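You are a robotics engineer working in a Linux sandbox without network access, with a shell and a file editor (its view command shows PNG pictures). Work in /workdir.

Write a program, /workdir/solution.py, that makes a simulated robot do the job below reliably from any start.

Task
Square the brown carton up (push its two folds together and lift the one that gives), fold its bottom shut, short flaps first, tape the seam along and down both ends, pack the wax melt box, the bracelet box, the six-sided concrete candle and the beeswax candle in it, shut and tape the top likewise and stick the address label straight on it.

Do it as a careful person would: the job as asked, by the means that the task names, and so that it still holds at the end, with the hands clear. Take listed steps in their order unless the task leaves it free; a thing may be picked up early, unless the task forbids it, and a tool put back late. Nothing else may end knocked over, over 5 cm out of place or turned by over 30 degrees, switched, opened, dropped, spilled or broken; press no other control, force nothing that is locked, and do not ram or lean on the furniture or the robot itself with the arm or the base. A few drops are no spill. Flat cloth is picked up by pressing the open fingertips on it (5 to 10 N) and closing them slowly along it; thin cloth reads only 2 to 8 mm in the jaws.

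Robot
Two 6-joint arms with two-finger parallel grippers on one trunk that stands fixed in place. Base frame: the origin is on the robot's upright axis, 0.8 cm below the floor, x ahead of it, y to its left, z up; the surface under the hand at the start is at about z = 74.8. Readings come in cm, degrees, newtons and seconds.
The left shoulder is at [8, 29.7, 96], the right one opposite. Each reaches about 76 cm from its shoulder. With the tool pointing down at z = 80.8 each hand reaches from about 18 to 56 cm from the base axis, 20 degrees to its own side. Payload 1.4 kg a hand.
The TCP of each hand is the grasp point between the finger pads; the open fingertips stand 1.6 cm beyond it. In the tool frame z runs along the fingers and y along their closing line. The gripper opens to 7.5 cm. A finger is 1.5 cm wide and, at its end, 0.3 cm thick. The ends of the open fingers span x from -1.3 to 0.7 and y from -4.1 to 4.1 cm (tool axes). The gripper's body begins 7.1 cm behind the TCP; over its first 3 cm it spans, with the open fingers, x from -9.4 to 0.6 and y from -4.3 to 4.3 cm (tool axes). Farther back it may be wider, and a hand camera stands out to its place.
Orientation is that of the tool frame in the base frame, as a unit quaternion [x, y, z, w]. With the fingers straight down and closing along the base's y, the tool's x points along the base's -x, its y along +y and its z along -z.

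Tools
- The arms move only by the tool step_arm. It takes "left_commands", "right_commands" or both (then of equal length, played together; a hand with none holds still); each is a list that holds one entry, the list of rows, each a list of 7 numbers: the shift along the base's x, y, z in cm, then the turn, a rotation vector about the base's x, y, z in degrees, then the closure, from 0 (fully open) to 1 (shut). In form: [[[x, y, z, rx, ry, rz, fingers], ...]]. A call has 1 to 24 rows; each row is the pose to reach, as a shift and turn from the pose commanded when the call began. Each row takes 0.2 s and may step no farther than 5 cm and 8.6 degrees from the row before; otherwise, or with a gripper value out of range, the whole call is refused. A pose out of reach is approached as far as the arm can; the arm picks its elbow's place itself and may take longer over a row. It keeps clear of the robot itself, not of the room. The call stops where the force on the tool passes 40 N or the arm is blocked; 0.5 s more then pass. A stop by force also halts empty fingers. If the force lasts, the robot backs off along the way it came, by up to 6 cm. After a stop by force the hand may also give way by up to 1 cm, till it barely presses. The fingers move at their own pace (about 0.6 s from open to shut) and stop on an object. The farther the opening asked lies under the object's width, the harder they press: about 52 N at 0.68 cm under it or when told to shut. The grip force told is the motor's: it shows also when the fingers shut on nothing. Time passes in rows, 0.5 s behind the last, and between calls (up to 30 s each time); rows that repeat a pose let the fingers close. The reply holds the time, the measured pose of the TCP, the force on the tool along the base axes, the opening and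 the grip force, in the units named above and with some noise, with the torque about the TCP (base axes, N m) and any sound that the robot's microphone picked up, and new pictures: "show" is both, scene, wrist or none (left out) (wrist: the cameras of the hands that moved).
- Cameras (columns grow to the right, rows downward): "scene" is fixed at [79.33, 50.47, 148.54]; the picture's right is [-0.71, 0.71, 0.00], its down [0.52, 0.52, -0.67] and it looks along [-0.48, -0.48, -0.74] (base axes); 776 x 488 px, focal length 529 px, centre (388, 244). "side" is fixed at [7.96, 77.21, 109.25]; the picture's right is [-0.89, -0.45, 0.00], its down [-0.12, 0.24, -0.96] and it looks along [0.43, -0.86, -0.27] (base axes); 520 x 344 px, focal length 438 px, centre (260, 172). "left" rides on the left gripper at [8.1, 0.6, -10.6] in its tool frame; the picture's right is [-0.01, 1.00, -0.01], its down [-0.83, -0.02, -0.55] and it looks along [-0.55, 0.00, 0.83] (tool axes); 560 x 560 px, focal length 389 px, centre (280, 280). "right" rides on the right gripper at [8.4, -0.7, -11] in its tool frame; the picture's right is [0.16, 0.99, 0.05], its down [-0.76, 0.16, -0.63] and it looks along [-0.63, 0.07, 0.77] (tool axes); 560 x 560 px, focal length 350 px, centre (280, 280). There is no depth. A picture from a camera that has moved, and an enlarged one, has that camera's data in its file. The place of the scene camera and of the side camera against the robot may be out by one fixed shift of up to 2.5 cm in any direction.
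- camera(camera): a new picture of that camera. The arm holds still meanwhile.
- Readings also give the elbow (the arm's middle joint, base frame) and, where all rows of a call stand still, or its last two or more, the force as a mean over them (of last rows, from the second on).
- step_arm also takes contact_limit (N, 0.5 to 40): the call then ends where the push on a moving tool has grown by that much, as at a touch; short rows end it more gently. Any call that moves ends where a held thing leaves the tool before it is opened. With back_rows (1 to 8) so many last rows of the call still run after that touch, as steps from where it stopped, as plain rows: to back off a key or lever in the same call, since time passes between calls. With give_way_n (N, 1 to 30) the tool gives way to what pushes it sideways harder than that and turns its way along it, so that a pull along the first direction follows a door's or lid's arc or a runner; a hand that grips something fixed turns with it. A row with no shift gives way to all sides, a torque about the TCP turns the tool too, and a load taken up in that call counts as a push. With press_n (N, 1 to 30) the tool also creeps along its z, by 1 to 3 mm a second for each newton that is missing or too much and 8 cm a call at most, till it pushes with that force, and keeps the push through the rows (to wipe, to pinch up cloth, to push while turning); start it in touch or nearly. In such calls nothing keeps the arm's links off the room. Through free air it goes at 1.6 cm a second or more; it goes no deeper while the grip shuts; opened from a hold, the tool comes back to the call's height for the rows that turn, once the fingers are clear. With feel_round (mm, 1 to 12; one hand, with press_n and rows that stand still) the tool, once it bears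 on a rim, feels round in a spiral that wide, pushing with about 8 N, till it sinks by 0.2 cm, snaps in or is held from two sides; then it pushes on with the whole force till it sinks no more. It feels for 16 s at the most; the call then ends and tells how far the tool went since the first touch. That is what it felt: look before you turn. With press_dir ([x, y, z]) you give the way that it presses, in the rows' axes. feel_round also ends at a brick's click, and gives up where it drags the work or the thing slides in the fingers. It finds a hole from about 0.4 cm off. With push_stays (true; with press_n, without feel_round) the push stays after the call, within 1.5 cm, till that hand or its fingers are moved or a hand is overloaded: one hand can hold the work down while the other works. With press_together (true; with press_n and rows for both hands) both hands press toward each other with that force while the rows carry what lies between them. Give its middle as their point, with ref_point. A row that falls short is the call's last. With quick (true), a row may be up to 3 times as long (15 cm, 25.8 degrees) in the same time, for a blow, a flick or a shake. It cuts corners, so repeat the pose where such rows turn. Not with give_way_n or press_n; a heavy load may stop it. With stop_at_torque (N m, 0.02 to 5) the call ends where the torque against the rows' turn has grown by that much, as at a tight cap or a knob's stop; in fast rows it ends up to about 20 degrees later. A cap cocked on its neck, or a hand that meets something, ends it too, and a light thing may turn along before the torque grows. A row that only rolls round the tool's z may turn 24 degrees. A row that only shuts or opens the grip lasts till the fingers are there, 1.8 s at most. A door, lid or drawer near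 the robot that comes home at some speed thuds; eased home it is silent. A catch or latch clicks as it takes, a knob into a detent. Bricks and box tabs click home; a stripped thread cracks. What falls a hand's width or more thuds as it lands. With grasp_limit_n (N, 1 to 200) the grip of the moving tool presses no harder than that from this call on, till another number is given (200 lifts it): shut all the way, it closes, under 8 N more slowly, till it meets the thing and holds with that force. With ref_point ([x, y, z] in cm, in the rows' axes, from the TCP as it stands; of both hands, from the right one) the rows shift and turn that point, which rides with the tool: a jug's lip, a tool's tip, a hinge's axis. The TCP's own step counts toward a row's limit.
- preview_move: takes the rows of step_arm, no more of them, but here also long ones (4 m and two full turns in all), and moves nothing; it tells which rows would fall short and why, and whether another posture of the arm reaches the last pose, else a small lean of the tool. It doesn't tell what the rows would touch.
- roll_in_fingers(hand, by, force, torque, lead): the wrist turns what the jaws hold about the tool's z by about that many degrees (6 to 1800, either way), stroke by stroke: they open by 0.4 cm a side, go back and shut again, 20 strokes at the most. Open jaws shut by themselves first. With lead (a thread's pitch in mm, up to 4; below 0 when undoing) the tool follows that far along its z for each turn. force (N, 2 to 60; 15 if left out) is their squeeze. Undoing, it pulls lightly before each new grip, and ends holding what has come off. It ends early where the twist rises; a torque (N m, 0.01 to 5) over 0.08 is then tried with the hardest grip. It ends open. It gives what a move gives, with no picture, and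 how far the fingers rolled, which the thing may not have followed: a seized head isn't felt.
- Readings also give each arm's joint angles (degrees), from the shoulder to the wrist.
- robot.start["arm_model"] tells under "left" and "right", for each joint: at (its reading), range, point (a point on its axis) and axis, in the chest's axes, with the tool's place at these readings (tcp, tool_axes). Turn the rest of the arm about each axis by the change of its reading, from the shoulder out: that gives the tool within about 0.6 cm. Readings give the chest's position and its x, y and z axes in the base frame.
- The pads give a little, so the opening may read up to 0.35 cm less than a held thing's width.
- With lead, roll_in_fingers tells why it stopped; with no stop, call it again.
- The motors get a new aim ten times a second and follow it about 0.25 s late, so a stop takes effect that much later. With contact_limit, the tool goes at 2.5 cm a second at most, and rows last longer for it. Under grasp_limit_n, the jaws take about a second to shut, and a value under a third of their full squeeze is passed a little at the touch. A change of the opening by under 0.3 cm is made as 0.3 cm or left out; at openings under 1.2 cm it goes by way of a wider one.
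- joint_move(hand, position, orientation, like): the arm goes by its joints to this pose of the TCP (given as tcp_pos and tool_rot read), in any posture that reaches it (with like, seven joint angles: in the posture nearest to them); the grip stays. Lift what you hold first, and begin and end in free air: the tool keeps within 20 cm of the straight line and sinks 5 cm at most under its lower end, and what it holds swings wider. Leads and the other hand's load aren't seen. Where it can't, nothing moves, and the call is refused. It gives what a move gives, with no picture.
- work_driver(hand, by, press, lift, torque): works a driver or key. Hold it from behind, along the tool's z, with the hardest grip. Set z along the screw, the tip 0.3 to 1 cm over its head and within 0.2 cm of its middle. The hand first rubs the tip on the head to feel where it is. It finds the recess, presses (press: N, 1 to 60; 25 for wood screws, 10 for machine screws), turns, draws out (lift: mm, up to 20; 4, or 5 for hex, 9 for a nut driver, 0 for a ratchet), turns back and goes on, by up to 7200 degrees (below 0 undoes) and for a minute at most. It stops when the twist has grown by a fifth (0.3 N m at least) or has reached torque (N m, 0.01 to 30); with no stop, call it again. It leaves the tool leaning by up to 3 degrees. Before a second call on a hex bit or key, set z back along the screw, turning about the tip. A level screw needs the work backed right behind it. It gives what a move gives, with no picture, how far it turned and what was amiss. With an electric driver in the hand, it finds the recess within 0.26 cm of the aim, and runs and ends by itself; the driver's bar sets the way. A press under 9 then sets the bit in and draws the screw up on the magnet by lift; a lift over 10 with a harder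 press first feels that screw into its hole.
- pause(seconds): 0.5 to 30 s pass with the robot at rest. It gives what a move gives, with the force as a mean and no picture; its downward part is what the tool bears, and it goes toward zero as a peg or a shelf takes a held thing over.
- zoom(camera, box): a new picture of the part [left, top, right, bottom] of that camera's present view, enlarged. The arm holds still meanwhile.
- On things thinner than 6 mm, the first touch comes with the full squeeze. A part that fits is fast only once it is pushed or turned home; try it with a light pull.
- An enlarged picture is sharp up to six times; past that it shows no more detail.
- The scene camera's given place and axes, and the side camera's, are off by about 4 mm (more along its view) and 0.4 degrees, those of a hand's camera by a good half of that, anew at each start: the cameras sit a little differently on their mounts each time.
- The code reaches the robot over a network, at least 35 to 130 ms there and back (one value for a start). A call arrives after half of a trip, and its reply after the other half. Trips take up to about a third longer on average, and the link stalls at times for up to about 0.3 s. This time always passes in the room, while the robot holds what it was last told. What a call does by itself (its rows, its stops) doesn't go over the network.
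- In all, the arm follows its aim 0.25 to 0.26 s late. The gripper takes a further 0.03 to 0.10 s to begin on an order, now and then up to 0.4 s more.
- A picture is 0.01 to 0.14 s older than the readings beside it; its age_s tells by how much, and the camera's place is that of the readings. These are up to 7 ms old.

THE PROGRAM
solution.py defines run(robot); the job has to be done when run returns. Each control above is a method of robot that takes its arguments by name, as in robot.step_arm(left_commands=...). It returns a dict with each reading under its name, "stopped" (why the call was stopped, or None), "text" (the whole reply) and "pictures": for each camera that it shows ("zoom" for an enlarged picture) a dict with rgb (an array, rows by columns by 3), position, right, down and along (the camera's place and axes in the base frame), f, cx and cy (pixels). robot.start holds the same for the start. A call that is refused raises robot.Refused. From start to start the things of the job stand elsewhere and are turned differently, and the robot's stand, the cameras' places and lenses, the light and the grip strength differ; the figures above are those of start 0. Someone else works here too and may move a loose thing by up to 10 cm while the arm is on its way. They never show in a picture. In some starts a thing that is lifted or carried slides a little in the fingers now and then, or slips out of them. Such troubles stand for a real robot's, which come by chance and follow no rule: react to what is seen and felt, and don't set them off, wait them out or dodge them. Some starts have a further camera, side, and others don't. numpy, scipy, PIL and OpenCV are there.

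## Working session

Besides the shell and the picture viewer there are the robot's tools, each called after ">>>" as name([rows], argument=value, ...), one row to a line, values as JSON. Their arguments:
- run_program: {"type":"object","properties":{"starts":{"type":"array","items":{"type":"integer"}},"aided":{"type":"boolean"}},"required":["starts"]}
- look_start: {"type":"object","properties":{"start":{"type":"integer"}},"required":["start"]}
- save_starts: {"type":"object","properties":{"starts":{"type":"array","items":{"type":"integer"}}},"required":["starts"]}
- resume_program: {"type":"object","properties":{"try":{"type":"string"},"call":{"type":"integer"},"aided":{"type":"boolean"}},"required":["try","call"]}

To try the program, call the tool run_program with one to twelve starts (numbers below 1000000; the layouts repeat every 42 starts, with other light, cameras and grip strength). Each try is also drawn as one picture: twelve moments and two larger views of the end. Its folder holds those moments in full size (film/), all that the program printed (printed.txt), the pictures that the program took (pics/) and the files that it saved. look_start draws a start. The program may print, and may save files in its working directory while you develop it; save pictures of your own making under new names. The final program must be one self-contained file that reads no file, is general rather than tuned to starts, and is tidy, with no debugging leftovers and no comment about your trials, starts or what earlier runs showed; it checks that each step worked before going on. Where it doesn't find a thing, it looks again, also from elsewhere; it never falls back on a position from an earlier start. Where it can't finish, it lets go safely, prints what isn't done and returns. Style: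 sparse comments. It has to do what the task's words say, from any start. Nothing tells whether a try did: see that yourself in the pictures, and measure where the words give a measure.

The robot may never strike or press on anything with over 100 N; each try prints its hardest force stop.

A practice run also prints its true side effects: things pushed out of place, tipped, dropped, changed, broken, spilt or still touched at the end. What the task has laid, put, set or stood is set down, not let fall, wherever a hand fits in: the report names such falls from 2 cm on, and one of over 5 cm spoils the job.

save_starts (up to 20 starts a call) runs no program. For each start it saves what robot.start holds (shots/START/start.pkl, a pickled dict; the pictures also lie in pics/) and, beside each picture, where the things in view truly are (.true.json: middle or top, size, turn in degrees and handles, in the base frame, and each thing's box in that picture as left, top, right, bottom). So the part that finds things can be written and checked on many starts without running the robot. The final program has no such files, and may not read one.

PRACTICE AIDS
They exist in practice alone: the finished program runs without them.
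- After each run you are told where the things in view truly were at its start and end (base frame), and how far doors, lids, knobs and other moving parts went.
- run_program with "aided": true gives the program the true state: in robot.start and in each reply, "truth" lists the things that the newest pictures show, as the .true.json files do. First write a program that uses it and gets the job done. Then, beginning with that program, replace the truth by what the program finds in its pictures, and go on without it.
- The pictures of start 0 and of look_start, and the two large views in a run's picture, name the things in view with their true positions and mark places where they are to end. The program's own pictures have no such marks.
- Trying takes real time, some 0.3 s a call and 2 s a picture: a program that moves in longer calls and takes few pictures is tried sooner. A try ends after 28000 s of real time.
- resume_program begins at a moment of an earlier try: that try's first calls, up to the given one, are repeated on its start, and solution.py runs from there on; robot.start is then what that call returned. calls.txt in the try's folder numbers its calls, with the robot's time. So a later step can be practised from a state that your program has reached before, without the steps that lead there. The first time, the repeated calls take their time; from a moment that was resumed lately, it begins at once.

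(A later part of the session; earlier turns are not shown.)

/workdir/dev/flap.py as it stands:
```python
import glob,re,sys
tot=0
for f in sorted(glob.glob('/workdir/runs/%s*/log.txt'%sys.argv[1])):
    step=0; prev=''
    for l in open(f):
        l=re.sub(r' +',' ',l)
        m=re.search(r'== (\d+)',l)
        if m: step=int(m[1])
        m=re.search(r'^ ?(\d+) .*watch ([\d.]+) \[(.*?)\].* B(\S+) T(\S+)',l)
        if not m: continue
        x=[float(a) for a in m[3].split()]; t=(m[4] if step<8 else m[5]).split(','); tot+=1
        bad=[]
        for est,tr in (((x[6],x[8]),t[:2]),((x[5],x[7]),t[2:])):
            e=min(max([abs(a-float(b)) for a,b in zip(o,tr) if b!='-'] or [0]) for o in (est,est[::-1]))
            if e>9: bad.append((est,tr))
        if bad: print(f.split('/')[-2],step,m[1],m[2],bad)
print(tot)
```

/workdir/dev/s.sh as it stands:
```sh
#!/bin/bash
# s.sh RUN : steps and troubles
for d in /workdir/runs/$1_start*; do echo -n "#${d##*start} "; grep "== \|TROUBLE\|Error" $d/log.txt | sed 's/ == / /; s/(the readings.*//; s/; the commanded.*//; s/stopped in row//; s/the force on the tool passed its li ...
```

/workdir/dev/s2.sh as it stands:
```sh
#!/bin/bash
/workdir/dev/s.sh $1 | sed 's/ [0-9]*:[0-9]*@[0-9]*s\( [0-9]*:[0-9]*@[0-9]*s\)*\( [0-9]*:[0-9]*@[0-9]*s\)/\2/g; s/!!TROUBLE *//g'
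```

>>> run_program(starts=[42,43,44,45,47,50,52,53,54], aided=true)

```text
start 42: the program ran to its end; ended at 1307 s after 671 calls; force stops 0; side effects: none; picture: runs/076_start42/film.png
truly, at the start (base frame, cm): brown carton middle [42.5, 2.1, 75.0], turned -105.0 degrees; wax melt box middle [27.2, 27.2, 76.1], turned -126.0 degrees; brown carton inside top [37.9, 3.4, 82.6], turned -105.0 degrees; bracelet box middle [52.2, 29.0, 76.2], turned 141.0 degrees; six-sided concrete candle middle [38.9, 31.5, 77.0], turned 159.0 degrees; beeswax candle middle [33.1, 36.9, 78.6], turned -90.0 degrees; address label middle [43.3, -48.4, 82.3], turned -105.0 degrees; brown carton back bottom flap middle [29.7, -9.9, 75.9], turned to 0.0 degrees (shut 90.0, open 0.0); brown carton right bottom flap middle [29.3, -12.9, 75.2], turned to -0.0 degrees (shut 90.0, open 0.0); brown carton back wall middle [38.6, -12.3, 75.9], turned to 178.0 degrees (shut 90.0, open 0.0); brown carton left bottom flap middle [34.8, 7.3, 75.6], turned to 0.0 degrees (shut 90.0, open 0.0); brown carton front bottom flap middle [33.7, 4.5, 75.0], turned to 0.0 degrees (shut 90.0, open 0.0); brown carton right wall middle [37.8, -15.2, 75.2], turned to 2.0 degrees (shut 90.0, open 0.0); brown carton left wall middle [43.3, 5.1, 75.6], turned to 2.0 degrees (shut 90.0, open 0.0); brown carton back top flap middle [47.4, -14.7, 75.9], turned to 0.0 degrees (shut 90.0, open 0.0); brown carton front top flap middle [51.3, -0.2, 75.0], turned to 0.0 degrees (shut 90.0, open 0.0)
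truly, at the end (base frame, cm): brown carton middle [40.8, 9.0, 80.3], turned 40.0 degrees; wax melt box middle [51.4, 6.3, 76.8], turned -140.0 degrees; brown carton inside top [45.7, 3.0, 75.6], turned 40.0 degrees; bracelet box middle [51.3, 6.6, 79.5], turned 40.0 degrees; six-sided concrete candle middle [42.5, -3.0, 77.7], turned -169.0 degrees; beeswax candle middle [45.5, 2.4, 79.0], turned -61.0 degrees; address label middle [46.1, -0.5, 85.8], turned -50.0 degrees; red tape gun middle [40.2, -33.1, 77.7], turned 31.0 degrees; label feeder middle [45.8, -49.1, 78.5], turned -105.0 degrees; brown carton front top flap middle [43.3, 6.0, 85.6], turned to 90.2 degrees (shut 90.0, open 0.0)
truly, parts that move: brown carton back bottom flap turns from 90 (shut) to 0 (open) degrees: 0 at the start, -11.7 to 90.4 on the way, 90 at the end; brown carton right bottom flap turns from 90 (shut) to 0 (open) degrees: -0 at the start, -0 to 154.2 on the way, 89.7 at the end; brown carton back wall turns from 90 (shut) to 0 (open) degrees: 178 at the start, 50 to 178 on the way, 92.6 at the end; brown carton left bottom flap turns from 90 (shut) to 0 (open) degrees: 0 at the start, 0 to 147.9 on the way, 89.7 at the end; brown carton front bottom flap turns from 90 (shut) to 0 (open) degrees: 0 at the start, -1.5 to 90.4 on the way, 90 at the end; brown carton right wall turns from 90 (shut) to 0 (open) degrees: 2 at the start, 2 to 130 on the way, 87.4 at the end; brown carton left wall turns from 90 (shut) to 0 (open) degrees: 2 at the start, 2 to 130 on the way, 87.4 at the end; brown carton back top flap turns from 90 (shut) to 0 (open) degrees: 0 at the start, -6.9 to 90.3 on the way, 90.3 at the end
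cpu 92 s, 347 MB

start 43: the program ran to its end; ended at 1196 s after 607 calls; force stops 0; side effects: none; picture: runs/076_start43/film.png
truly, at the start (base frame, cm): brown carton middle [39.3, 11.7, 73.7], turned -92.0 degrees; wax melt box middle [46.1, 38.5, 74.8], turned -168.0 degrees; brown carton inside top [34.6, 11.9, 81.4], turned -92.0 degrees; bracelet box middle [60.2, 24.2, 75.0], turned -57.0 degrees; six-sided concrete candle middle [31.4, 34.4, 75.5], turned -82.0 degrees; beeswax candle middle [35.9, 46.3, 77.1], turned -26.0 degrees; address label middle [39.1, -45.5, 81.0], turned -99.0 degrees; red tape gun middle [34.0, -28.3, 76.4], turned 31.0 degrees; label feeder middle [41.7, -46.0, 77.3], turned -99.0 degrees; brown carton left bottom flap middle [30.7, 15.0, 74.3], turned to 0.0 degrees (shut 90.0, open 0.0); brown carton left wall middle [39.4, 14.7, 74.3], turned to 2.0 degrees (shut 90.0, open 0.0); brown carton front bottom flap middle [30.2, 12.0, 73.7], turned to 0.0 degrees (shut 90.0, open 0.0); brown carton left top flap middle [48.1, 14.3, 74.3], turned to 0.0 degrees (shut 90.0, open 0.0); brown carton front top flap middle [48.4, 11.3, 73.7], turned to 0.0 degrees (shut 90.0, open 0.0); brown carton right bottom flap middle [29.8, -6.0, 74.0], turned to -0.0 degrees (shut 90.0, open 0.0); brown carton right wall middle [38.5, -6.4, 74.0], turned to 2.0 degrees (shut 90.0, open 0.0)
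truly, at the end (base frame, cm): brown carton middle [42.7, 5.1, 79.0], turned 34.0 degrees; wax melt box middle [51.9, 2.2, 75.5], turned 34.0 degrees; brown carton inside top [46.9, -1.3, 74.3], turned 34.0 degrees; bracelet box middle [52.4, 2.1, 78.3], turned -147.0 degrees; six-sided concrete candle middle [41.4, -5.5, 76.3], turned -56.0 degrees; beeswax candle middle [45.7, -1.1, 77.6], turned 2.0 degrees; address label middle [47.3, -4.6, 84.5], turned -56.0 degrees; label feeder middle [41.7, -46.0, 77.3], turned -99.0 degrees; red tape gun middle [34.1, -28.3, 76.4], turned 31.0 degrees; brown carton left wall middle [38.3, -7.1, 79.0], turned to 87.6 degrees (shut 90.0, open 0.0); brown carton left top flap middle [41.4, -4.8, 83.9], turned to 90.0 degrees (shut 90.0, open 0.0)
truly, parts that move: brown carton left bottom flap turns from 90 (shut) to 0 (open) degrees: 0 at the start, 0 to 151.7 on the way, 89.7 at the end; brown carton left wall turns from 90 (shut) to 0 (open) degrees: 2 at the start, 2 to 131.8 on the way, 87.6 at the end; brown carton front bottom flap turns from 90 (shut) to 0 (open) degrees: 0 at the start, -1.5 to 90.4 on the way, 90 at the end; brown carton left top flap turns from 90 (shut) to 0 (open) degrees: 0 at the start, -109.3 to 100.5 on the way, 90 at the end; brown carton front top flap turns from 90 (shut) to 0 (open) degrees: 0 at the start, -8.5 to 90.3 on the way, 90.2 at the end; brown carton right bottom flap turns from 90 (shut) to 0 (open) degrees: -0 at the start, -0 to 153 on the way, 89.8 at the end; brown carton right wall turns from 90 (shut) to 0 (open) degrees: 2 at the start, 2 to 131.8 on the way, 87.6 at the end; brown carton back bottom flap turns from 90 (shut) to 0 (open) degrees: 0 at the start, -12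 to 90.6 on the way, 90 at the end
cpu 82 s, 347 MB

start 44: the program ran to its end; ended at 705 s after 323 calls; force stops 0; side effects: none; picture: runs/076_start44/film.png
truly, at the start (base frame, cm): brown carton middle [47.5, 6.8, 74.3], turned -91.0 degrees; wax melt box middle [50.8, 45.7, 75.5], turned -172.0 degrees; brown carton inside top [42.8, 7.0, 82.0], turned -91.0 degrees; bracelet box middle [61.2, 30.7, 75.7], turned -45.0 degrees; six-sided concrete candle middle [49.0, 27.1, 76.3], turned 179.0 degrees; beeswax candle middle [38.6, 22.5, 78.0], turned 14.0 degrees; address label middle [51.1, -45.8, 81.6], turned -73.0 degrees; brown carton back bottom flap middle [38.0, -7.9, 75.2], turned to 0.0 degrees (shut 90.0, open 0.0); brown carton right bottom flap middle [38.3, -10.9, 74.6], turned to -0.0 degrees (shut 90.0, open 0.0); brown carton front bottom flap middle [38.4, 7.1, 74.3], turned to 0.0 degrees (shut 90.0, open 0.0); brown carton back wall middle [47.1, -8.1, 75.2], turned to 178.0 degrees (shut 90.0, open 0.0); brown carton left bottom flap middle [38.8, 10.1, 75.0], turned to 0.0 degrees (shut 90.0, open 0.0); brown carton right wall middle [47.0, -11.2, 74.6], turned to 2.0 degrees (shut 90.0, open 0.0); brown carton left wall middle [47.6, 9.8, 75.0], turned to 2.0 degrees (shut 90.0, open 0.0); brown carton back top flap middle [56.3, -8.4, 75.2], turned to 0.0 degrees (shut 90.0, open 0.0); brown carton right top flap middle [55.8, -11.4, 74.6], turned to -0.0 degrees (shut 90.0, open 0.0)
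truly, at the end (base frame, cm): brown carton middle [44.7, 7.0, 87.0], turned -174.0 degrees; wax melt box middle [50.8, 45.7, 75.5], turned -172.0 degrees; brown carton inside top [45.5, -0.7, 91.7], turned -174.0 degrees; bracelet box middle [61.2, 30.7, 75.7], turned -45.0 degrees; six-sided concrete candle middle [40.5, 25.7, 76.3], turned 179.0 degrees; beeswax candle middle [40.1, 35.8, 78.0], turned 45.0 degrees; address label middle [51.1, -45.8, 81.6], turned -73.0 degrees; label feeder middle [53.6, -45.0, 77.9], turned -73.0 degrees; brown carton back wall middle [45.7, -8.4, 87.0], turned to 92.6 degrees (shut 90.0, open 0.0); brown carton back bottom flap middle [45.3, -4.6, 92.3], turned to 90.3 degrees (shut 90.0, open 0.0); brown carton right bottom flap middle [38.4, -1.6, 91.8], turned to 91.8 degrees (shut 90.0, open 0.0); brown carton right wall middle [34.6, -1.9, 87.0], turned to 87.4 degrees (shut 90.0, open 0.0)
truly, parts that move: brown carton back bottom flap turns from 90 (shut) to 0 (open) degrees: 0 at the start, -11.9 to 91.3 on the way, 90.3 at the end; brown carton right bottom flap turns from 90 (shut) to 0 (open) degrees: -0 at the start, -0 to 153.6 on the way, 91.8 at the end; brown carton front bottom flap turns from 90 (shut) to 0 (open) degrees: 0 at the start, -8.3 to 90.4 on the way, 90.3 at the end; brown carton back wall turns from 90 (shut) to 0 (open) degrees: 178 at the start, 49.1 to 178 on the way, 92.6 at the end; brown carton left bottom flap turns from 90 (shut) to 0 (open) degrees: 0 at the start, 0 to 152.8 on the way, 91.5 at the end; brown carton right wall turns from 90 (shut) to 0 (open) degrees: 2 at the start, 2 to 130.9 on the way, 87.4 at the end; brown carton left wall turns from 90 (shut) to 0 (open)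 degrees: 2 at the start, 2 to 130.9 on the way, 87.4 at the end; brown carton back top flap turns from 90 (shut) to 0 (open) degrees: 0 at the start, 0 to 16.5 on the way, 5.2 at the end
FAILED 7 turn_over Failed('the carton has slipped from the fingertips')
cpu 40 s, 347 MB

start 45: the program ran to its end; ended at 1238 s after 650 calls; force stops 1, the hardest at 47 N; side effects: none; picture: runs/076_start45/film.png
truly, at the start (base frame, cm): brown carton middle [47.7, -0.6, 75.1], turned -71.0 degrees; wax melt box middle [69.7, 29.7, 76.1], turned -103.0 degrees; brown carton inside top [43.3, -2.1, 82.8], turned -71.0 degrees; bracelet box middle [57.2, 24.9, 76.3], turned -77.0 degrees; six-sided concrete candle middle [45.3, 20.7, 77.1], turned 20.0 degrees; beeswax candle middle [41.3, 43.5, 78.8], turned 4.0 degrees; address label middle [72.1, -48.9, 82.4], turned -95.0 degrees; brown carton left bottom flap middle [38.5, -0.5, 75.8], turned to 0.0 degrees (shut 90.0, open 0.0); brown carton front bottom flap middle [39.1, -3.5, 75.1], turned to 0.0 degrees (shut 90.0, open 0.0); brown carton back bottom flap middle [43.9, -17.7, 76.0], turned to 0.3 degrees (shut 90.0, open 0.0); brown carton left wall middle [46.8, 2.3, 75.8], turned to 2.0 degrees (shut 90.0, open 0.0); brown carton right bottom flap middle [45.2, -20.4, 75.3], turned to -0.0 degrees (shut 90.0, open 0.0); brown carton back wall middle [52.5, -14.8, 76.0], turned to 178.0 degrees (shut 90.0, open 0.0); brown carton right wall middle [53.5, -17.6, 75.3], turned to 2.0 degrees (shut 90.0, open 0.0); brown carton left top flap middle [55.1, 5.1, 75.8], turned to 0.0 degrees (shut 90.0, open 0.0); brown carton front top flap middle [56.4, 2.4, 75.1], turned to 0.0 degrees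 (shut 90.0, open 0.0)
truly, at the end (base frame, cm): brown carton middle [43.8, 5.5, 80.4], turned 34.0 degrees; wax melt box middle [58.5, 30.9, 76.1], turned -143.0 degrees; brown carton inside top [48.1, -0.9, 75.7], turned 34.0 degrees; bracelet box middle [50.7, -1.8, 76.9], turned 34.0 degrees; six-sided concrete candle middle [42.8, -5.2, 77.8], turned -2.0 degrees; beeswax candle middle [46.1, 1.0, 77.8], turned 124.0 degrees; address label middle [48.4, -4.3, 85.9], turned -53.0 degrees; red tape gun middle [52.6, -31.9, 77.8], turned -50.0 degrees
truly, parts that move: brown carton left bottom flap turns from 90 (shut) to 0 (open) degrees: 0 at the start, 0 to 146.2 on the way, 89.7 at the end; brown carton front bottom flap turns from 90 (shut) to 0 (open) degrees: 0 at the start, -1.9 to 90.5 on the way, 90 at the end; brown carton back bottom flap turns from 90 (shut) to 0 (open) degrees: 0.3 at the start, -12.4 to 90.8 on the way, 90 at the end; brown carton left wall turns from 90 (shut) to 0 (open) degrees: 2 at the start, 2 to 130 on the way, 88.4 at the end; brown carton right bottom flap turns from 90 (shut) to 0 (open) degrees: -0 at the start, -0 to 156 on the way, 89.7 at the end; brown carton back wall turns from 90 (shut) to 0 (open) degrees: 178 at the start, 50 to 178 on the way, 91.6 at the end; brown carton right wall turns from 90 (shut) to 0 (open) degrees: 2 at the start, 2 to 130 on the way, 88.4 at the end; brown carton left top flap turns from 90 (shut) to 0 (open) degrees: 0 at the start, -108.8 to 98.9 on the way, 90 at the end
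cpu 75 s, 347 MB

start 47: the program ran to its end; ended at 1686 s after 832 calls; force stops 1, the hardest at 43 N; side effects: none; picture: runs/076_start47/film.png
truly, at the start (base frame, cm): brown carton middle [37.4, 10.6, 74.8], turned -70.0 degrees; wax melt box middle [58.1, 46.6, 76.0], turned 171.0 degrees; brown carton inside top [33.0, 8.9, 82.4], turned -70.0 degrees; bracelet box middle [38.8, 35.9, 76.2], turned 9.0 degrees; six-sided concrete candle middle [35.8, 49.9, 76.9], turned -63.0 degrees; beeswax candle middle [28.9, 29.8, 78.7], turned -63.0 degrees; address label middle [57.2, -42.5, 82.1], turned -85.0 degrees; brown carton back bottom flap middle [34.0, -6.7, 75.7], turned to 0.0 degrees (shut 90.0, open 0.0); brown carton front bottom flap middle [28.8, 7.4, 74.8], turned to 0.0 degrees (shut 90.0, open 0.0); brown carton left bottom flap middle [28.1, 10.4, 75.4], turned to 0.0 degrees (shut 90.0, open 0.0); brown carton back wall middle [42.6, -3.5, 75.7], turned to 178.0 degrees (shut 90.0, open 0.0); brown carton left wall middle [36.3, 13.4, 75.4], turned to 2.0 degrees (shut 90.0, open 0.0); brown carton back top flap middle [51.2, -0.3, 75.7], turned to 0.0 degrees (shut 90.0, open 0.0); brown carton front top flap middle [46.0, 13.7, 74.8], turned to 0.0 degrees (shut 90.0, open 0.0); brown carton left top flap middle [44.5, 16.4, 75.4], turned to 0.0 degrees (shut 90.0, open 0.0); red tape gun middle [49.5, -19.8, 77.5], turned 15.0 degrees
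truly, at the end (base frame, cm): brown carton middle [43.9, 3.2, 80.1], turned 41.0 degrees; wax melt box middle [54.1, 0.8, 76.7], turned 36.0 degrees; brown carton inside top [48.9, -2.5, 75.4], turned 41.0 degrees; bracelet box middle [54.4, 0.7, 79.6], turned -145.0 degrees; six-sided concrete candle middle [44.3, -7.9, 77.6], turned -113.0 degrees; beeswax candle middle [43.2, -2.7, 77.5], turned -67.0 degrees; address label middle [49.9, -5.5, 85.6], turned -49.0 degrees; red tape gun middle [29.6, -33.6, 77.5], turned -68.0 degrees; label feeder middle [59.7, -42.3, 78.3], turned -85.0 degrees; brown carton left wall middle [41.2, -9.4, 80.1], turned to 87.4 degrees (shut 90.0, open 0.0); brown carton left top flap middle [43.9, -6.7, 85.0], turned to 90.0 degrees (shut 90.0, open 0.0)
truly, parts that move: brown carton back bottom flap turns from 90 (shut) to 0 (open) degrees: 0 at the start, -12.4 to 91.1 on the way, 90 at the end; brown carton front bottom flap turns from 90 (shut) to 0 (open) degrees: 0 at the start, -1.5 to 90.3 on the way, 90 at the end; brown carton left bottom flap turns from 90 (shut) to 0 (open) degrees: 0 at the start, 0 to 150.6 on the way, 89.7 at the end; brown carton back wall turns from 90 (shut) to 0 (open) degrees: 178 at the start, 49.3 to 178 on the way, 92.6 at the end; brown carton left wall turns from 90 (shut) to 0 (open) degrees: 2 at the start, 2 to 130.7 on the way, 87.4 at the end; brown carton back top flap turns from 90 (shut) to 0 (open) degrees: 0 at the start, -7.9 to 90.3 on the way, 90.3 at the end; brown carton front top flap turns from 90 (shut) to 0 (open) degrees: 0 at the start, -8.4 to 90.3 on the way, 90.3 at the end; brown carton left top flap turns from 90 (shut) to 0 (open) degrees: 0 at the start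, -113.6 to 93.6 on the way, 90 at the end
FAILED 15 put_gun_back Failed("stopped in row 8 (right hand): the force on the tool changed by as much as was asked; the commanded pose now lies on the row's line, as far along as the tool got")
cpu 131 s, 347 MB

start 50: the program ran to its end; ended at 1197 s after 621 calls; force stops 0; side effects: none; picture: runs/076_start50/film.png
truly, at the start (base frame, cm): brown carton middle [48.3, 11.8, 75.0], turned -90.0 degrees; wax melt box middle [50.5, 42.8, 76.1], turned -143.0 degrees; brown carton inside top [43.5, 11.8, 82.7], turned -90.0 degrees; bracelet box middle [42.1, 31.2, 76.3], turned 163.0 degrees; six-sided concrete candle middle [53.7, 30.2, 77.1], turned 91.0 degrees; beeswax candle middle [26.6, 33.6, 78.9], turned 109.0 degrees; address label middle [56.5, -45.3, 82.3], turned -107.0 degrees; brown carton back bottom flap middle [39.2, -3.2, 75.9], turned to 0.0 degrees (shut 90.0, open 0.0); brown carton right bottom flap middle [39.6, -6.2, 75.3], turned to -0.0 degrees (shut 90.0, open 0.0); brown carton front bottom flap middle [39.1, 11.8, 75.0], turned to 0.0 degrees (shut 90.0, open 0.0); brown carton back wall middle [48.3, -3.2, 75.9], turned to 178.0 degrees (shut 90.0, open 0.0); brown carton right wall middle [48.3, -6.2, 75.3], turned to 2.0 degrees (shut 90.0, open 0.0); brown carton left bottom flap middle [39.5, 14.8, 75.7], turned to 0.0 degrees (shut 90.0, open 0.0); brown carton left wall middle [48.2, 14.8, 75.7], turned to 2.0 degrees (shut 90.0, open 0.0); red tape gun middle [49.9, -22.7, 77.7], turned 5.0 degrees; brown carton back top flap middle [57.4, -3.2, 75.9], turned to 0.0 degrees (shut 90.0, open 0.0)
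truly, at the end (base frame, cm): brown carton middle [42.9, 4.7, 80.3], turned 34.0 degrees; wax melt box middle [52.0, 1.9, 76.8], turned 36.0 degrees; brown carton inside top [47.2, -1.7, 75.6], turned 34.0 degrees; bracelet box middle [52.6, 2.0, 79.6], turned 35.0 degrees; six-sided concrete candle middle [42.1, -5.6, 77.8], turned 64.0 degrees; beeswax candle middle [46.4, -1.4, 79.2], turned 130.0 degrees; address label middle [47.9, -5.0, 85.8], turned -56.0 degrees; label feeder middle [59.0, -46.1, 78.6], turned -107.0 degrees; red tape gun middle [50.2, -23.3, 77.7], turned 5.0 degrees; brown carton left wall middle [38.6, -7.6, 80.3], turned to 88.5 degrees (shut 90.0, open 0.0); brown carton left top flap middle [41.7, -5.4, 85.2], turned to 90.0 degrees (shut 90.0, open 0.0)
truly, parts that move: brown carton back bottom flap turns from 90 (shut) to 0 (open) degrees: 0 at the start, -11.6 to 90.8 on the way, 90 at the end; brown carton right bottom flap turns from 90 (shut) to 0 (open) degrees: -0 at the start, -0 to 152.8 on the way, 89.7 at the end; brown carton front bottom flap turns from 90 (shut) to 0 (open) degrees: 0 at the start, -2.1 to 90.6 on the way, 90 at the end; brown carton back wall turns from 90 (shut) to 0 (open) degrees: 178 at the start, 49.5 to 178 on the way, 91.5 at the end; brown carton right wall turns from 90 (shut) to 0 (open) degrees: 2 at the start, 2 to 130.5 on the way, 88.5 at the end; brown carton left bottom flap turns from 90 (shut) to 0 (open) degrees: 0 at the start, 0 to 149.5 on the way, 89.7 at the end; brown carton left wall turns from 90 (shut) to 0 (open) degrees: 2 at the start, 2 to 130.5 on the way, 88.5 at the end; brown carton back top flap turns from 90 (shut) to 0 (open) degrees: 0 at the start, -1.1 to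 90.3 on the way, 90.3 at the end
cpu 74 s, 347 MB

start 52: the program ran to its end; ended at 1206 s after 607 calls; force stops 0; side effects: none; picture: runs/076_start52/film.png
truly, at the start (base frame, cm): brown carton middle [34.2, 3.5, 73.4], turned -70.0 degrees; wax melt box middle [45.5, 31.8, 74.6], turned 41.0 degrees; brown carton inside top [29.7, 1.9, 81.0], turned -70.0 degrees; bracelet box middle [58.9, 37.0, 74.8], turned 144.0 degrees; six-sided concrete candle middle [26.5, 27.0, 75.4], turned 138.0 degrees; beeswax candle middle [34.6, 21.1, 77.2], turned -16.0 degrees; address label middle [43.9, -46.9, 80.7], turned -93.0 degrees; brown carton front bottom flap middle [25.6, 0.4, 73.4], turned to 0.0 degrees (shut 90.0, open 0.0); brown carton left bottom flap middle [24.9, 3.4, 74.0], turned to 0.0 degrees (shut 90.0, open 0.0); brown carton back bottom flap middle [30.7, -13.7, 74.3], turned to 0.0 degrees (shut 90.0, open 0.0); brown carton left wall middle [33.1, 6.4, 74.0], turned to 2.0 degrees (shut 90.0, open 0.0); brown carton back wall middle [39.3, -10.5, 74.3], turned to 178.0 degrees (shut 90.0, open 0.0); brown carton right bottom flap middle [32.1, -16.4, 73.6], turned to -0.0 degrees (shut 90.0, open 0.0); brown carton left top flap middle [41.4, 9.4, 74.0], turned to 0.0 degrees (shut 90.0, open 0.0); brown carton front top flap middle [42.7, 6.7, 73.4], turned to 0.0 degrees (shut 90.0, open 0.0); brown carton back top flap middle [47.9, -7.4, 74.3], turned to 0.0 degrees (shut 90.0, open 0.0)
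truly, at the end (base frame, cm): brown carton middle [43.5, 5.2, 78.7], turned 33.0 degrees; wax melt box middle [52.8, 1.8, 75.3], turned -145.0 degrees; brown carton inside top [47.7, -1.2, 74.0], turned 33.0 degrees; bracelet box middle [52.8, 1.7, 78.2], turned 34.0 degrees; six-sided concrete candle middle [42.3, -5.2, 76.2], turned 119.0 degrees; beeswax candle middle [46.4, -0.9, 77.7], turned 17.0 degrees; address label middle [48.3, -4.3, 84.2], turned -56.0 degrees; label feeder middle [46.5, -47.1, 76.9], turned -93.0 degrees; red tape gun middle [40.4, -29.0, 76.1], turned 11.0 degrees; brown carton left wall middle [39.0, -6.9, 78.7], turned to 87.4 degrees (shut 90.0, open 0.0); brown carton left top flap middle [42.1, -4.7, 83.6], turned to 90.0 degrees (shut 90.0, open 0.0)
truly, parts that move: brown carton front bottom flap turns from 90 (shut) to 0 (open) degrees: 0 at the start, -1.9 to 90.4 on the way, 90 at the end; brown carton left bottom flap turns from 90 (shut) to 0 (open) degrees: 0 at the start, 0 to 151.9 on the way, 89.7 at the end; brown carton back bottom flap turns from 90 (shut) to 0 (open) degrees: 0 at the start, -11.8 to 90.7 on the way, 90 at the end; brown carton left wall turns from 90 (shut) to 0 (open) degrees: 2 at the start, 2 to 130.5 on the way, 87.4 at the end; brown carton back wall turns from 90 (shut) to 0 (open) degrees: 178 at the start, 49.5 to 178 on the way, 92.6 at the end; brown carton right bottom flap turns from 90 (shut) to 0 (open) degrees: -0 at the start, -0 to 153.6 on the way, 89.7 at the end; brown carton left top flap turns from 90 (shut) to 0 (open) degrees: 0 at the start, -111.6 to 98.5 on the way, 90 at the end; brown carton front top flap turns from 90 (shut) to 0 (open) degrees: 0 at the start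, -1.1 to 90.3 on the way, 90.2 at the end
cpu 69 s, 347 MB

start 53: the program ran to its end; ended at 752 s after 353 calls; force stops 0; side effects: none; picture: runs/076_start53/film.png
truly, at the start (base frame, cm): brown carton middle [43.7, 5.2, 75.1], turned -80.0 degrees; wax melt box middle [50.9, 42.7, 76.2], turned 25.0 degrees; brown carton inside top [39.1, 4.3, 82.8], turned -80.0 degrees; bracelet box middle [40.1, 33.8, 76.4], turned -14.0 degrees; six-sided concrete candle middle [49.1, 29.4, 76.9], turned 143.0 degrees; beeswax candle middle [64.2, 22.1, 78.5], turned 83.0 degrees; address label middle [34.9, -45.6, 82.4], turned -101.0 degrees; brown carton back bottom flap middle [37.5, -11.2, 76.0], turned to 0.0 degrees (shut 90.0, open 0.0); brown carton front bottom flap middle [34.8, 3.5, 75.1], turned to 0.0 degrees (shut 90.0, open 0.0); brown carton left bottom flap middle [34.6, 6.6, 75.7], turned to 0.0 degrees (shut 90.0, open 0.0); brown carton back wall middle [46.4, -9.5, 76.0], turned to 178.0 degrees (shut 90.0, open 0.0); brown carton left wall middle [43.2, 8.2, 75.7], turned to 2.0 degrees (shut 90.0, open 0.0); red tape gun middle [43.1, -25.4, 77.8], turned -23.0 degrees; brown carton left top flap middle [51.8, 9.7, 75.7], turned to 0.0 degrees (shut 90.0, open 0.0); brown carton back top flap middle [55.4, -7.9, 76.0], turned to 0.0 degrees (shut 90.0, open 0.0); brown carton front top flap middle [52.7, 6.8, 75.1], turned to 0.0 degrees (shut 90.0, open 0.0)
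truly, at the end (base frame, cm): brown carton middle [43.1, 7.5, 87.8], turned -174.0 degrees; wax melt box middle [50.9, 42.7, 76.2], turned 25.0 degrees; brown carton inside top [43.9, -0.1, 92.5], turned -174.0 degrees; bracelet box middle [35.2, 39.8, 76.4], turned -44.0 degrees; six-sided concrete candle middle [41.3, 49.8, 76.9], turned 150.0 degrees; beeswax candle middle [64.2, 22.1, 78.5], turned 83.0 degrees; address label middle [34.9, -45.6, 82.4], turned -101.0 degrees; label feeder middle [37.4, -46.1, 78.7], turned -101.0 degrees; red tape gun middle [55.3, -44.3, 77.8], turned -89.0 degrees; brown carton back wall middle [44.1, -7.8, 87.8], turned to 92.6 degrees (shut 90.0, open 0.0); brown carton back bottom flap middle [43.7, -4.0, 93.1], turned to 90.3 degrees (shut 90.0, open 0.0); brown carton front bottom flap middle [43.5, 3.7, 93.1], turned to 90.2 degrees (shut 90.0, open 0.0); brown carton right bottom flap middle [36.8, -1.1, 92.5], turned to 94.1 degrees (shut 90.0, open 0.0); brown carton right wall middle [33.0, -1.3, 87.8], turned to 87.4 degrees (shut 90.0, open 0.0); brown carton back top flap middle [44.1, -7.6, 78.7], turned to 3.2 degrees (shut 90.0, open 0.0); brown carton front top flap middle [43.1, 7.4, 78.7], turned to 1.1 degrees (shut 90.0, open 0.0)
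truly, parts that move: brown carton back bottom flap turns from 90 (shut) to 0 (open) degrees: 0 at the start, -12.4 to 90.9 on the way, 90.3 at the end; brown carton front bottom flap turns from 90 (shut) to 0 (open) degrees: 0 at the start, -1.5 to 90.3 on the way, 90.2 at the end; brown carton left bottom flap turns from 90 (shut) to 0 (open) degrees: 0 at the start, 0 to 147.1 on the way, 90 at the end; brown carton back wall turns from 90 (shut) to 0 (open) degrees: 178 at the start, 49 to 178 on the way, 92.6 at the end; brown carton left wall turns from 90 (shut) to 0 (open) degrees: 2 at the start, 2 to 131 on the way, 87.4 at the end; brown carton left top flap turns from 90 (shut) to 0 (open) degrees: 0 at the start, 0 to 1.8 on the way, 1.2 at the end; brown carton back top flap turns from 90 (shut) to 0 (open) degrees: 0 at the start, -0.8 to 14.7 on the way, 3.2 at the end; brown carton front top flap turns from 90 (shut) to 0 (open) degrees: 0 at the start, -1.2 to 9.2 on the way, 1.1 at the end
FAILED 7 turn_over Failed('the carton has slipped from the fingertips')
cpu 77 s, 347 MB

start 54: the program ran to its end; ended at 979 s after 499 calls; force stops 0; side effects: none; picture: runs/076_start54/film.png
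truly, at the start (base frame, cm): brown carton middle [50.4, 17.7, 74.2], turned -124.0 degrees; wax melt box middle [55.1, 44.9, 75.3], turned -83.0 degrees; brown carton inside top [46.5, 20.3, 81.8], turned -124.0 degrees; bracelet box middle [67.8, 42.5, 75.5], turned -145.0 degrees; six-sided concrete candle middle [68.4, 34.1, 76.1], turned 65.0 degrees; beeswax candle middle [48.0, 52.2, 77.8], turned -32.0 degrees; address label middle [51.3, -36.8, 81.5], turned -96.0 degrees; brown carton right bottom flap middle [33.1, 7.5, 74.4], turned to -0.0 degrees (shut 90.0, open 0.0); brown carton back bottom flap middle [34.5, 10.3, 75.1], turned to 0.0 degrees (shut 90.0, open 0.0); brown carton right wall middle [40.4, 2.7, 74.4], turned to 2.0 degrees (shut 90.0, open 0.0); brown carton back wall middle [42.1, 5.2, 75.1], turned to 178.0 degrees (shut 90.0, open 0.0); brown carton back top flap middle [49.7, 0.1, 75.1], turned to 0.0 degrees (shut 90.0, open 0.0); red tape gun middle [45.5, -20.4, 76.9], turned 5.0 degrees; brown carton front bottom flap middle [42.8, 22.7, 74.2], turned to 0.0 degrees (shut 90.0, open 0.0); brown carton left bottom flap middle [44.8, 25.0, 74.8], turned to 0.0 degrees (shut 90.0, open 0.0); brown carton left wall middle [52.1, 20.2, 74.8], turned to 2.0 degrees (shut 90.0, open 0.0)
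truly, at the end (base frame, cm): brown carton middle [43.0, 6.1, 79.5], turned 36.0 degrees; wax melt box middle [51.9, 3.6, 76.0], turned -145.0 degrees; brown carton inside top [47.5, -0.1, 74.8], turned 36.0 degrees; bracelet box middle [52.2, 3.6, 78.8], turned -144.0 degrees; six-sided concrete candle middle [42.1, -4.5, 76.8], turned 3.0 degrees; beeswax candle middle [46.3, 0.1, 78.3], turned -115.0 degrees; address label middle [51.3, -36.8, 81.5], turned -96.0 degrees; red tape gun middle [32.7, -33.2, 76.9], turned -76.0 degrees; label feeder middle [53.8, -37.0, 77.7], turned -96.0 degrees; brown carton left wall middle [39.0, -6.3, 79.5], turned to 88.9 degrees (shut 90.0, open 0.0); brown carton left top flap middle [42.0, -4.0, 84.7], turned to 85.3 degrees (shut 90.0, open 0.0)
truly, parts that move: brown carton right bottom flap turns from 90 (shut) to 0 (open) degrees: -0 at the start, -0 to 152.7 on the way, 89.8 at the end; brown carton back bottom flap turns from 90 (shut) to 0 (open) degrees: 0 at the start, -12.3 to 90.8 on the way, 90.1 at the end; brown carton right wall turns from 90 (shut) to 0 (open) degrees: 2 at the start, 2 to 132.6 on the way, 88.9 at the end; brown carton back wall turns from 90 (shut) to 0 (open) degrees: 178 at the start, 47.4 to 178 on the way, 91.1 at the end; brown carton back top flap turns from 90 (shut) to 0 (open) degrees: 0 at the start, -1.9 to 81.9 on the way, 77 at the end; brown carton front bottom flap turns from 90 (shut) to 0 (open) degrees: 0 at the start, -0.7 to 90.6 on the way, 90.1 at the end; brown carton left bottom flap turns from 90 (shut) to 0 (open) degrees: 0 at the start, 0 to 149.8 on the way, 89.7 at the end; brown carton left wall turns from 90 (shut) to 0 (open) degrees: 2 at the start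, 2 to 132.6 on the way, 88.9 at the end
FAILED 11 fold_long_flaps Failed('row 1 (row 1: the arm would meet the other arm; short by 1.2 cm and 0.0 degrees)')
The hands may not be clear: row 1 (row 1: the arm would meet the other arm; short by 1.5 cm and 0.0 degrees)
cpu 71 s, 347 MB
```

```bash
cd /workdir; dev/s2.sh 076; python3 dev/flap.py 076
```

```text
#42 9:314@629s [385 755s the concrete candle is out of reach] [398 783s 8 (left hand): the force on the tool changed by as much as was asked] 15:654@1281s 
#43 7:249@471s [255 496s the carton has slipped from the fingertips] [267 530s the carton has slipped from the fingertips] [279 562s the carton has slipped from the fingertips] 15:591@1175s 
#44 7:256@520s [262 543s the carton has slipped from the fingertips] [273 573s the carton has slipped from the fingertips] [284 602s the carton has slipped from the fingertips] [296 632s the carton has slipped from the fingertips] [307 662s the carton has slipped from the fingertips] [319 692s the carton has slipped from the fingertips] 
#45 9:315@616s [360 691s 6 (left hand):  47 N ] [452 841s the beeswax candle is not where it was set down] 15:634@1216s 
#47 1:41@81s [64 118s 24 (right hand):  43 N ] 6:200@409s [245 501s 22 (right hand): the held thing left the tool] [265 541s the long flaps are not shut] [289 609s the long flaps are not shut] [300 637s the carton is not in the fingers] 7:381@805s [387 829s the carton has slipped from the fingertips] 9:439@952s [550 1123s the beeswax candle is not where it was set down] 15:753@1564s [759 1574s 8 (right hand): the force on the tool changed by as much as was asked] [773 1595s 8 (right hand): the force on the tool changed by as much as was asked] [787 1617s 7 (right hand): the force on the tool changed by as much as was asked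] [801 1638s 8 (right hand): the force on the tool changed by as much as was asked] [815 1659s 8 (right hand): the force on the tool changed by as much as was asked] [829 1680s 8 (right hand): the force on the tool changed by as much as was asked] 
#50 7:274@524s [280 548s the carton has slipped from the fingertips] 11:436@844s [470 923s row 1 (row 1: the arm would meet the other arm; short by 0.5 cm and 1.0 degrees)] [474 926s row 1 (row 1: the arm would meet the other arm; short by 1.1 cm and 0.0 degrees)] [478 930s row 1 (row 1: the arm would meet the other arm; short by 1.2 cm and 0.0 degrees)] 15:604@1172s 
#52 1:42@77s [56 97s 5 (left hand): the held thing left the tool] 15:590@1179s 
#53 7:280@529s [286 554s the carton has slipped from the fingertips] [298 590s the carton has slipped from the fingertips] [311 625s the carton has slipped from the fingertips] [324 666s the carton has slipped from the fingertips] [337 705s the carton has slipped from the fingertips] [349 739s the carton has slipped from the fingertips] 
#54 7:231@466s [237 489s the carton has slipped from the fingertips] [248 521s the carton has slipped from the fingertips] 11:437@864s [471 948s row 1 (row 1: the arm would meet the other arm; short by 0.5 cm and 1.0 degrees)] [475 951s row 1 (row 1: the arm would meet the other arm; short by 1.3 cm and 0.0 degrees)] [479 954s row 1 (row 1: the arm would meet the other arm; short by 1.4 cm and 0.0 degrees)] [483 958s row 1 (row 1: the arm would meet the other arm; short by 1.2 cm and 0.0 degrees)] [487 961s row 1 (row 1: the arm would meet the other arm; short by 1.4 cm and 0.0 degrees)] [491 964s row 1 (row 1: the arm would meet the other arm; short by 1.2 cm and 0.0 degrees)] 
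076_start42 5 209 0.55 [((112.4, 110.8), ['91', '93'])]
076_start42 11 550 0.59 [((106.4, 96.6), ['90', '90'])]
076_start43 5 191 0.56 [((91.3, 105.2), ['92', '92'])]
076_start43 11 489 0.58 [((106.3, 96.2), ['90', '90'])]
076_start44 5 191 0.59 [((108.2, 85.1), ['92', '93']), ((21.2, 101.1), ['20', '90'])]
076_start44 5 199 0.53 [((111.3, 113.0), ['92', '93'])]
076_start45 5 213 0.54 [((105.2, 93.7), ['93', '96'])]
076_start45 11 532 0.58 [((106.9, 95.8), ['90', '90'])]
076_start47 6 252 0.5 [((68.1, 86.7), ['90', '90'])]
076_start47 6 257 0.5 [((68.6, 91.2), ['90', '90'])]
076_start47 6 265 0.5 [((93.3, 53.4), ['90', '90'])]
076_start47 6 271 0.45 [((81.1, 87.2), ['91', '94']), ((92.2, 5.1), ['90', '90'])]
076_start47 6 271 0.45 [((110.1, 5.0), ['90', '90'])]
076_start47 6 271 0.45 [((110.3, 5.0), ['90', '90'])]
076_start47 6 281 0.47 [((67.8, 82.7), ['90', '90'])]
076_start47 6 281 0.47 [((67.8, 82.7), ['90', '90'])]
076_start47 6 281 0.47 [((67.8, 82.7), ['90', '90'])]
076_start47 6 289 0.53 [((87.4, 62.7), ['90', '90'])]
076_start47 6 295 0.47 [((108.7, 2.9), ['90', '90'])]
076_start47 6 295 0.47 [((109.2, 86.7), ['91', '94']), ((108.6, 2.9), ['90', '90'])]
076_start47 6 295 0.47 [((108.6, 2.9), ['90', '90'])]
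076_start47 6 306 0.42 [((110.6, 2.9), ['90', '90'])]
076_start47 6 306 0.43 [((110.7, 100.1), ['91', '94']), ((110.7, 2.8), ['90', '90'])]
076_start47 6 306 0.43 [((110.6, 2.9), ['90', '90'])]
076_start47 6 316 0.48 [((67.9, 90.9), ['90', '90'])]
076_start47 9 517 0.62 [((15.1, 3.4), ['1', '5'])]
076_start47 11 644 0.53 [((-8.8, 102.9), ['-8', '90'])]
076_start50 11 502 0.58 [((102.3, 98.1), ['90', '90'])]
076_start52 11 487 0.53 [((110.3, 95.7), ['90', '90'])]
076_start54 5 173 0.55 [((102.2, 103.3), ['95', '93'])]
206
```

```bash
cd /workdir && wc -l src/*.py && ls runs | tail -12 && cat dev/l.sh dev/f.sh dev/s2.sh && dev/s2.sh 076
```

```text
   148 src/a_geo.py
   273 src/b_vis.py
    99 src/c_models.py
   310 src/d_rig.py
   230 src/e_survey.py
   217 src/f_goods.py
   469 src/g_carton.py
   157 src/h_tape.py
   241 src/i_pack.py
    92 src/y_run.py
  2236 total
075_start51
075_start55
075_start56
076_start42
076_start43
076_start44
076_start45
076_start47
076_start50
076_start52
076_start53
076_start54
#!/bin/bash
# l.sh RUN START FROMSTEP [TOSTEP] [width]
awk "/== $3 /{p=1} /== ${4:-99} /{p=0} p" /workdir/runs/$1_start$2/log.txt | grep -v "^  File\|^    \|^$\|Traceback" | sed 's/  */ /g; s/\[ /[/g; s/ \]/]/g; s/, /,/g' | cut -c1-${5:-210}
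#!/bin/bash
# f.sh RUN START FROMCALL TOCALL [width]: compact log between calls
awk -v a=$3 -v b=$4 '$1+0>=a && $1+0<=b' /workdir/runs/$1_start$2/log.txt | grep -v "look:\|stand_by\|^  File\|^    " | sed 's/  */ /g; s/\[ /[/g; s/ \]/]/g; s/, /,/g; s/ [0-9]*s / /; s/ w0.00//g; s/ t9[01] w[-0-9]*\/[-0-9]*//; s/(the readings.*//' | sed "${6:-s/x/x/}" | cut -c1-${5:-170}
#!/bin/bash
/workdir/dev/s.sh $1 | sed 's/ [0-9]*:[0-9]*@[0-9]*s\( [0-9]*:[0-9]*@[0-9]*s\)*\( [0-9]*:[0-9]*@[0-9]*s\)/\2/g; s/!!TROUBLE *//g'
#42 9:314@629s [385 755s the concrete candle is out of reach] [398 783s 8 (left hand): the force on the tool changed by as much as was asked] 15:654@1281s 
#43 7:249@471s [255 496s the carton has slipped from the fingertips] [267 530s the carton has slipped from the fingertips] [279 562s the carton has slipped from the fingertips] 15:591@1175s 
#44 7:256@520s [262 543s the carton has slipped from the fingertips] [273 573s the carton has slipped from the fingertips] [284 602s the carton has slipped from the fingertips] [296 632s the carton has slipped from the fingertips] [307 662s the carton has slipped from the fingertips] [319 692s the carton has slipped from the fingertips] 
#45 9:315@616s [360 691s 6 (left hand):  47 N ] [452 841s the beeswax candle is not where it was set down] 15:634@1216s 
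#47 1:41@81s [64 118s 24 (right hand):  43 N ] 6:200@409s [245 501s 22 (right hand): the held thing left the tool] [265 541s the long flaps are not shut] [289 609s the long flaps are not shut] [300 637s the carton is not in the fingers] 7:381@805s [387 829s the carton has slipped from the fingertips] 9:439@952s [550 1123s the beeswax candle is not where it was set down] 15:753@1564s [759 1574s 8 (right hand): the force on the tool changed by as much as was asked] [773 1595s 8 (right hand): the force on the tool changed by as much as was asked] [787 1617s 7 (right hand): the force on the tool changed by as much as was asked] [801 1638s 8 (right hand): the force on the tool changed by as much as was asked] [815 1659s 8 (right hand): the force on the tool changed by as much as was asked] [829 1680s 8 (right hand): the force on the tool changed by as much as was asked] 
#50 7:274@524s [280 548s the carton has slipped from the fingertips] 11:436@844s [470 923s row 1 (row 1: the arm would meet the other arm; short by 0.5 cm and 1.0 degrees)] [474 926s row 1 (row 1: the arm would meet the other arm; short by 1.1 cm and 0.0 degrees)] [478 930s row 1 (row 1: the arm would meet the other arm; short by 1.2 cm and 0.0 degrees)] 15:604@1172s 
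#52 1:42@77s [56 97s 5 (left hand): the held thing left the tool] 15:590@1179s 
#53 7:280@529s [286 554s the carton has slipped from the fingertips] [298 590s the carton has slipped from the fingertips] [311 625s the carton has slipped from the fingertips] [324 666s the carton has slipped from the fingertips] [337 705s the carton has slipped from the fingertips] [349 739s the carton has slipped from the fingertips] 
#54 7:231@466s [237 489s the carton has slipped from the fingertips] [248 521s the carton has slipped from the fingertips] 11:437@864s [471 948s row 1 (row 1: the arm would meet the other arm; short by 0.5 cm and 1.0 degrees)] [475 951s row 1 (row 1: the arm would meet the other arm; short by 1.3 cm and 0.0 degrees)] [479 954s row 1 (row 1: the arm would meet the other arm; short by 1.4 cm and 0.0 degrees)] [483 958s row 1 (row 1: the arm would meet the other arm; short by 1.2 cm and 0.0 degrees)] [487 961s row 1 (row 1: the arm would meet the other arm; short by 1.4 cm and 0.0 degrees)] [491 964s row 1 (row 1: the arm would meet the other arm; short by 1.2 cm and 0.0 degrees)] 
```

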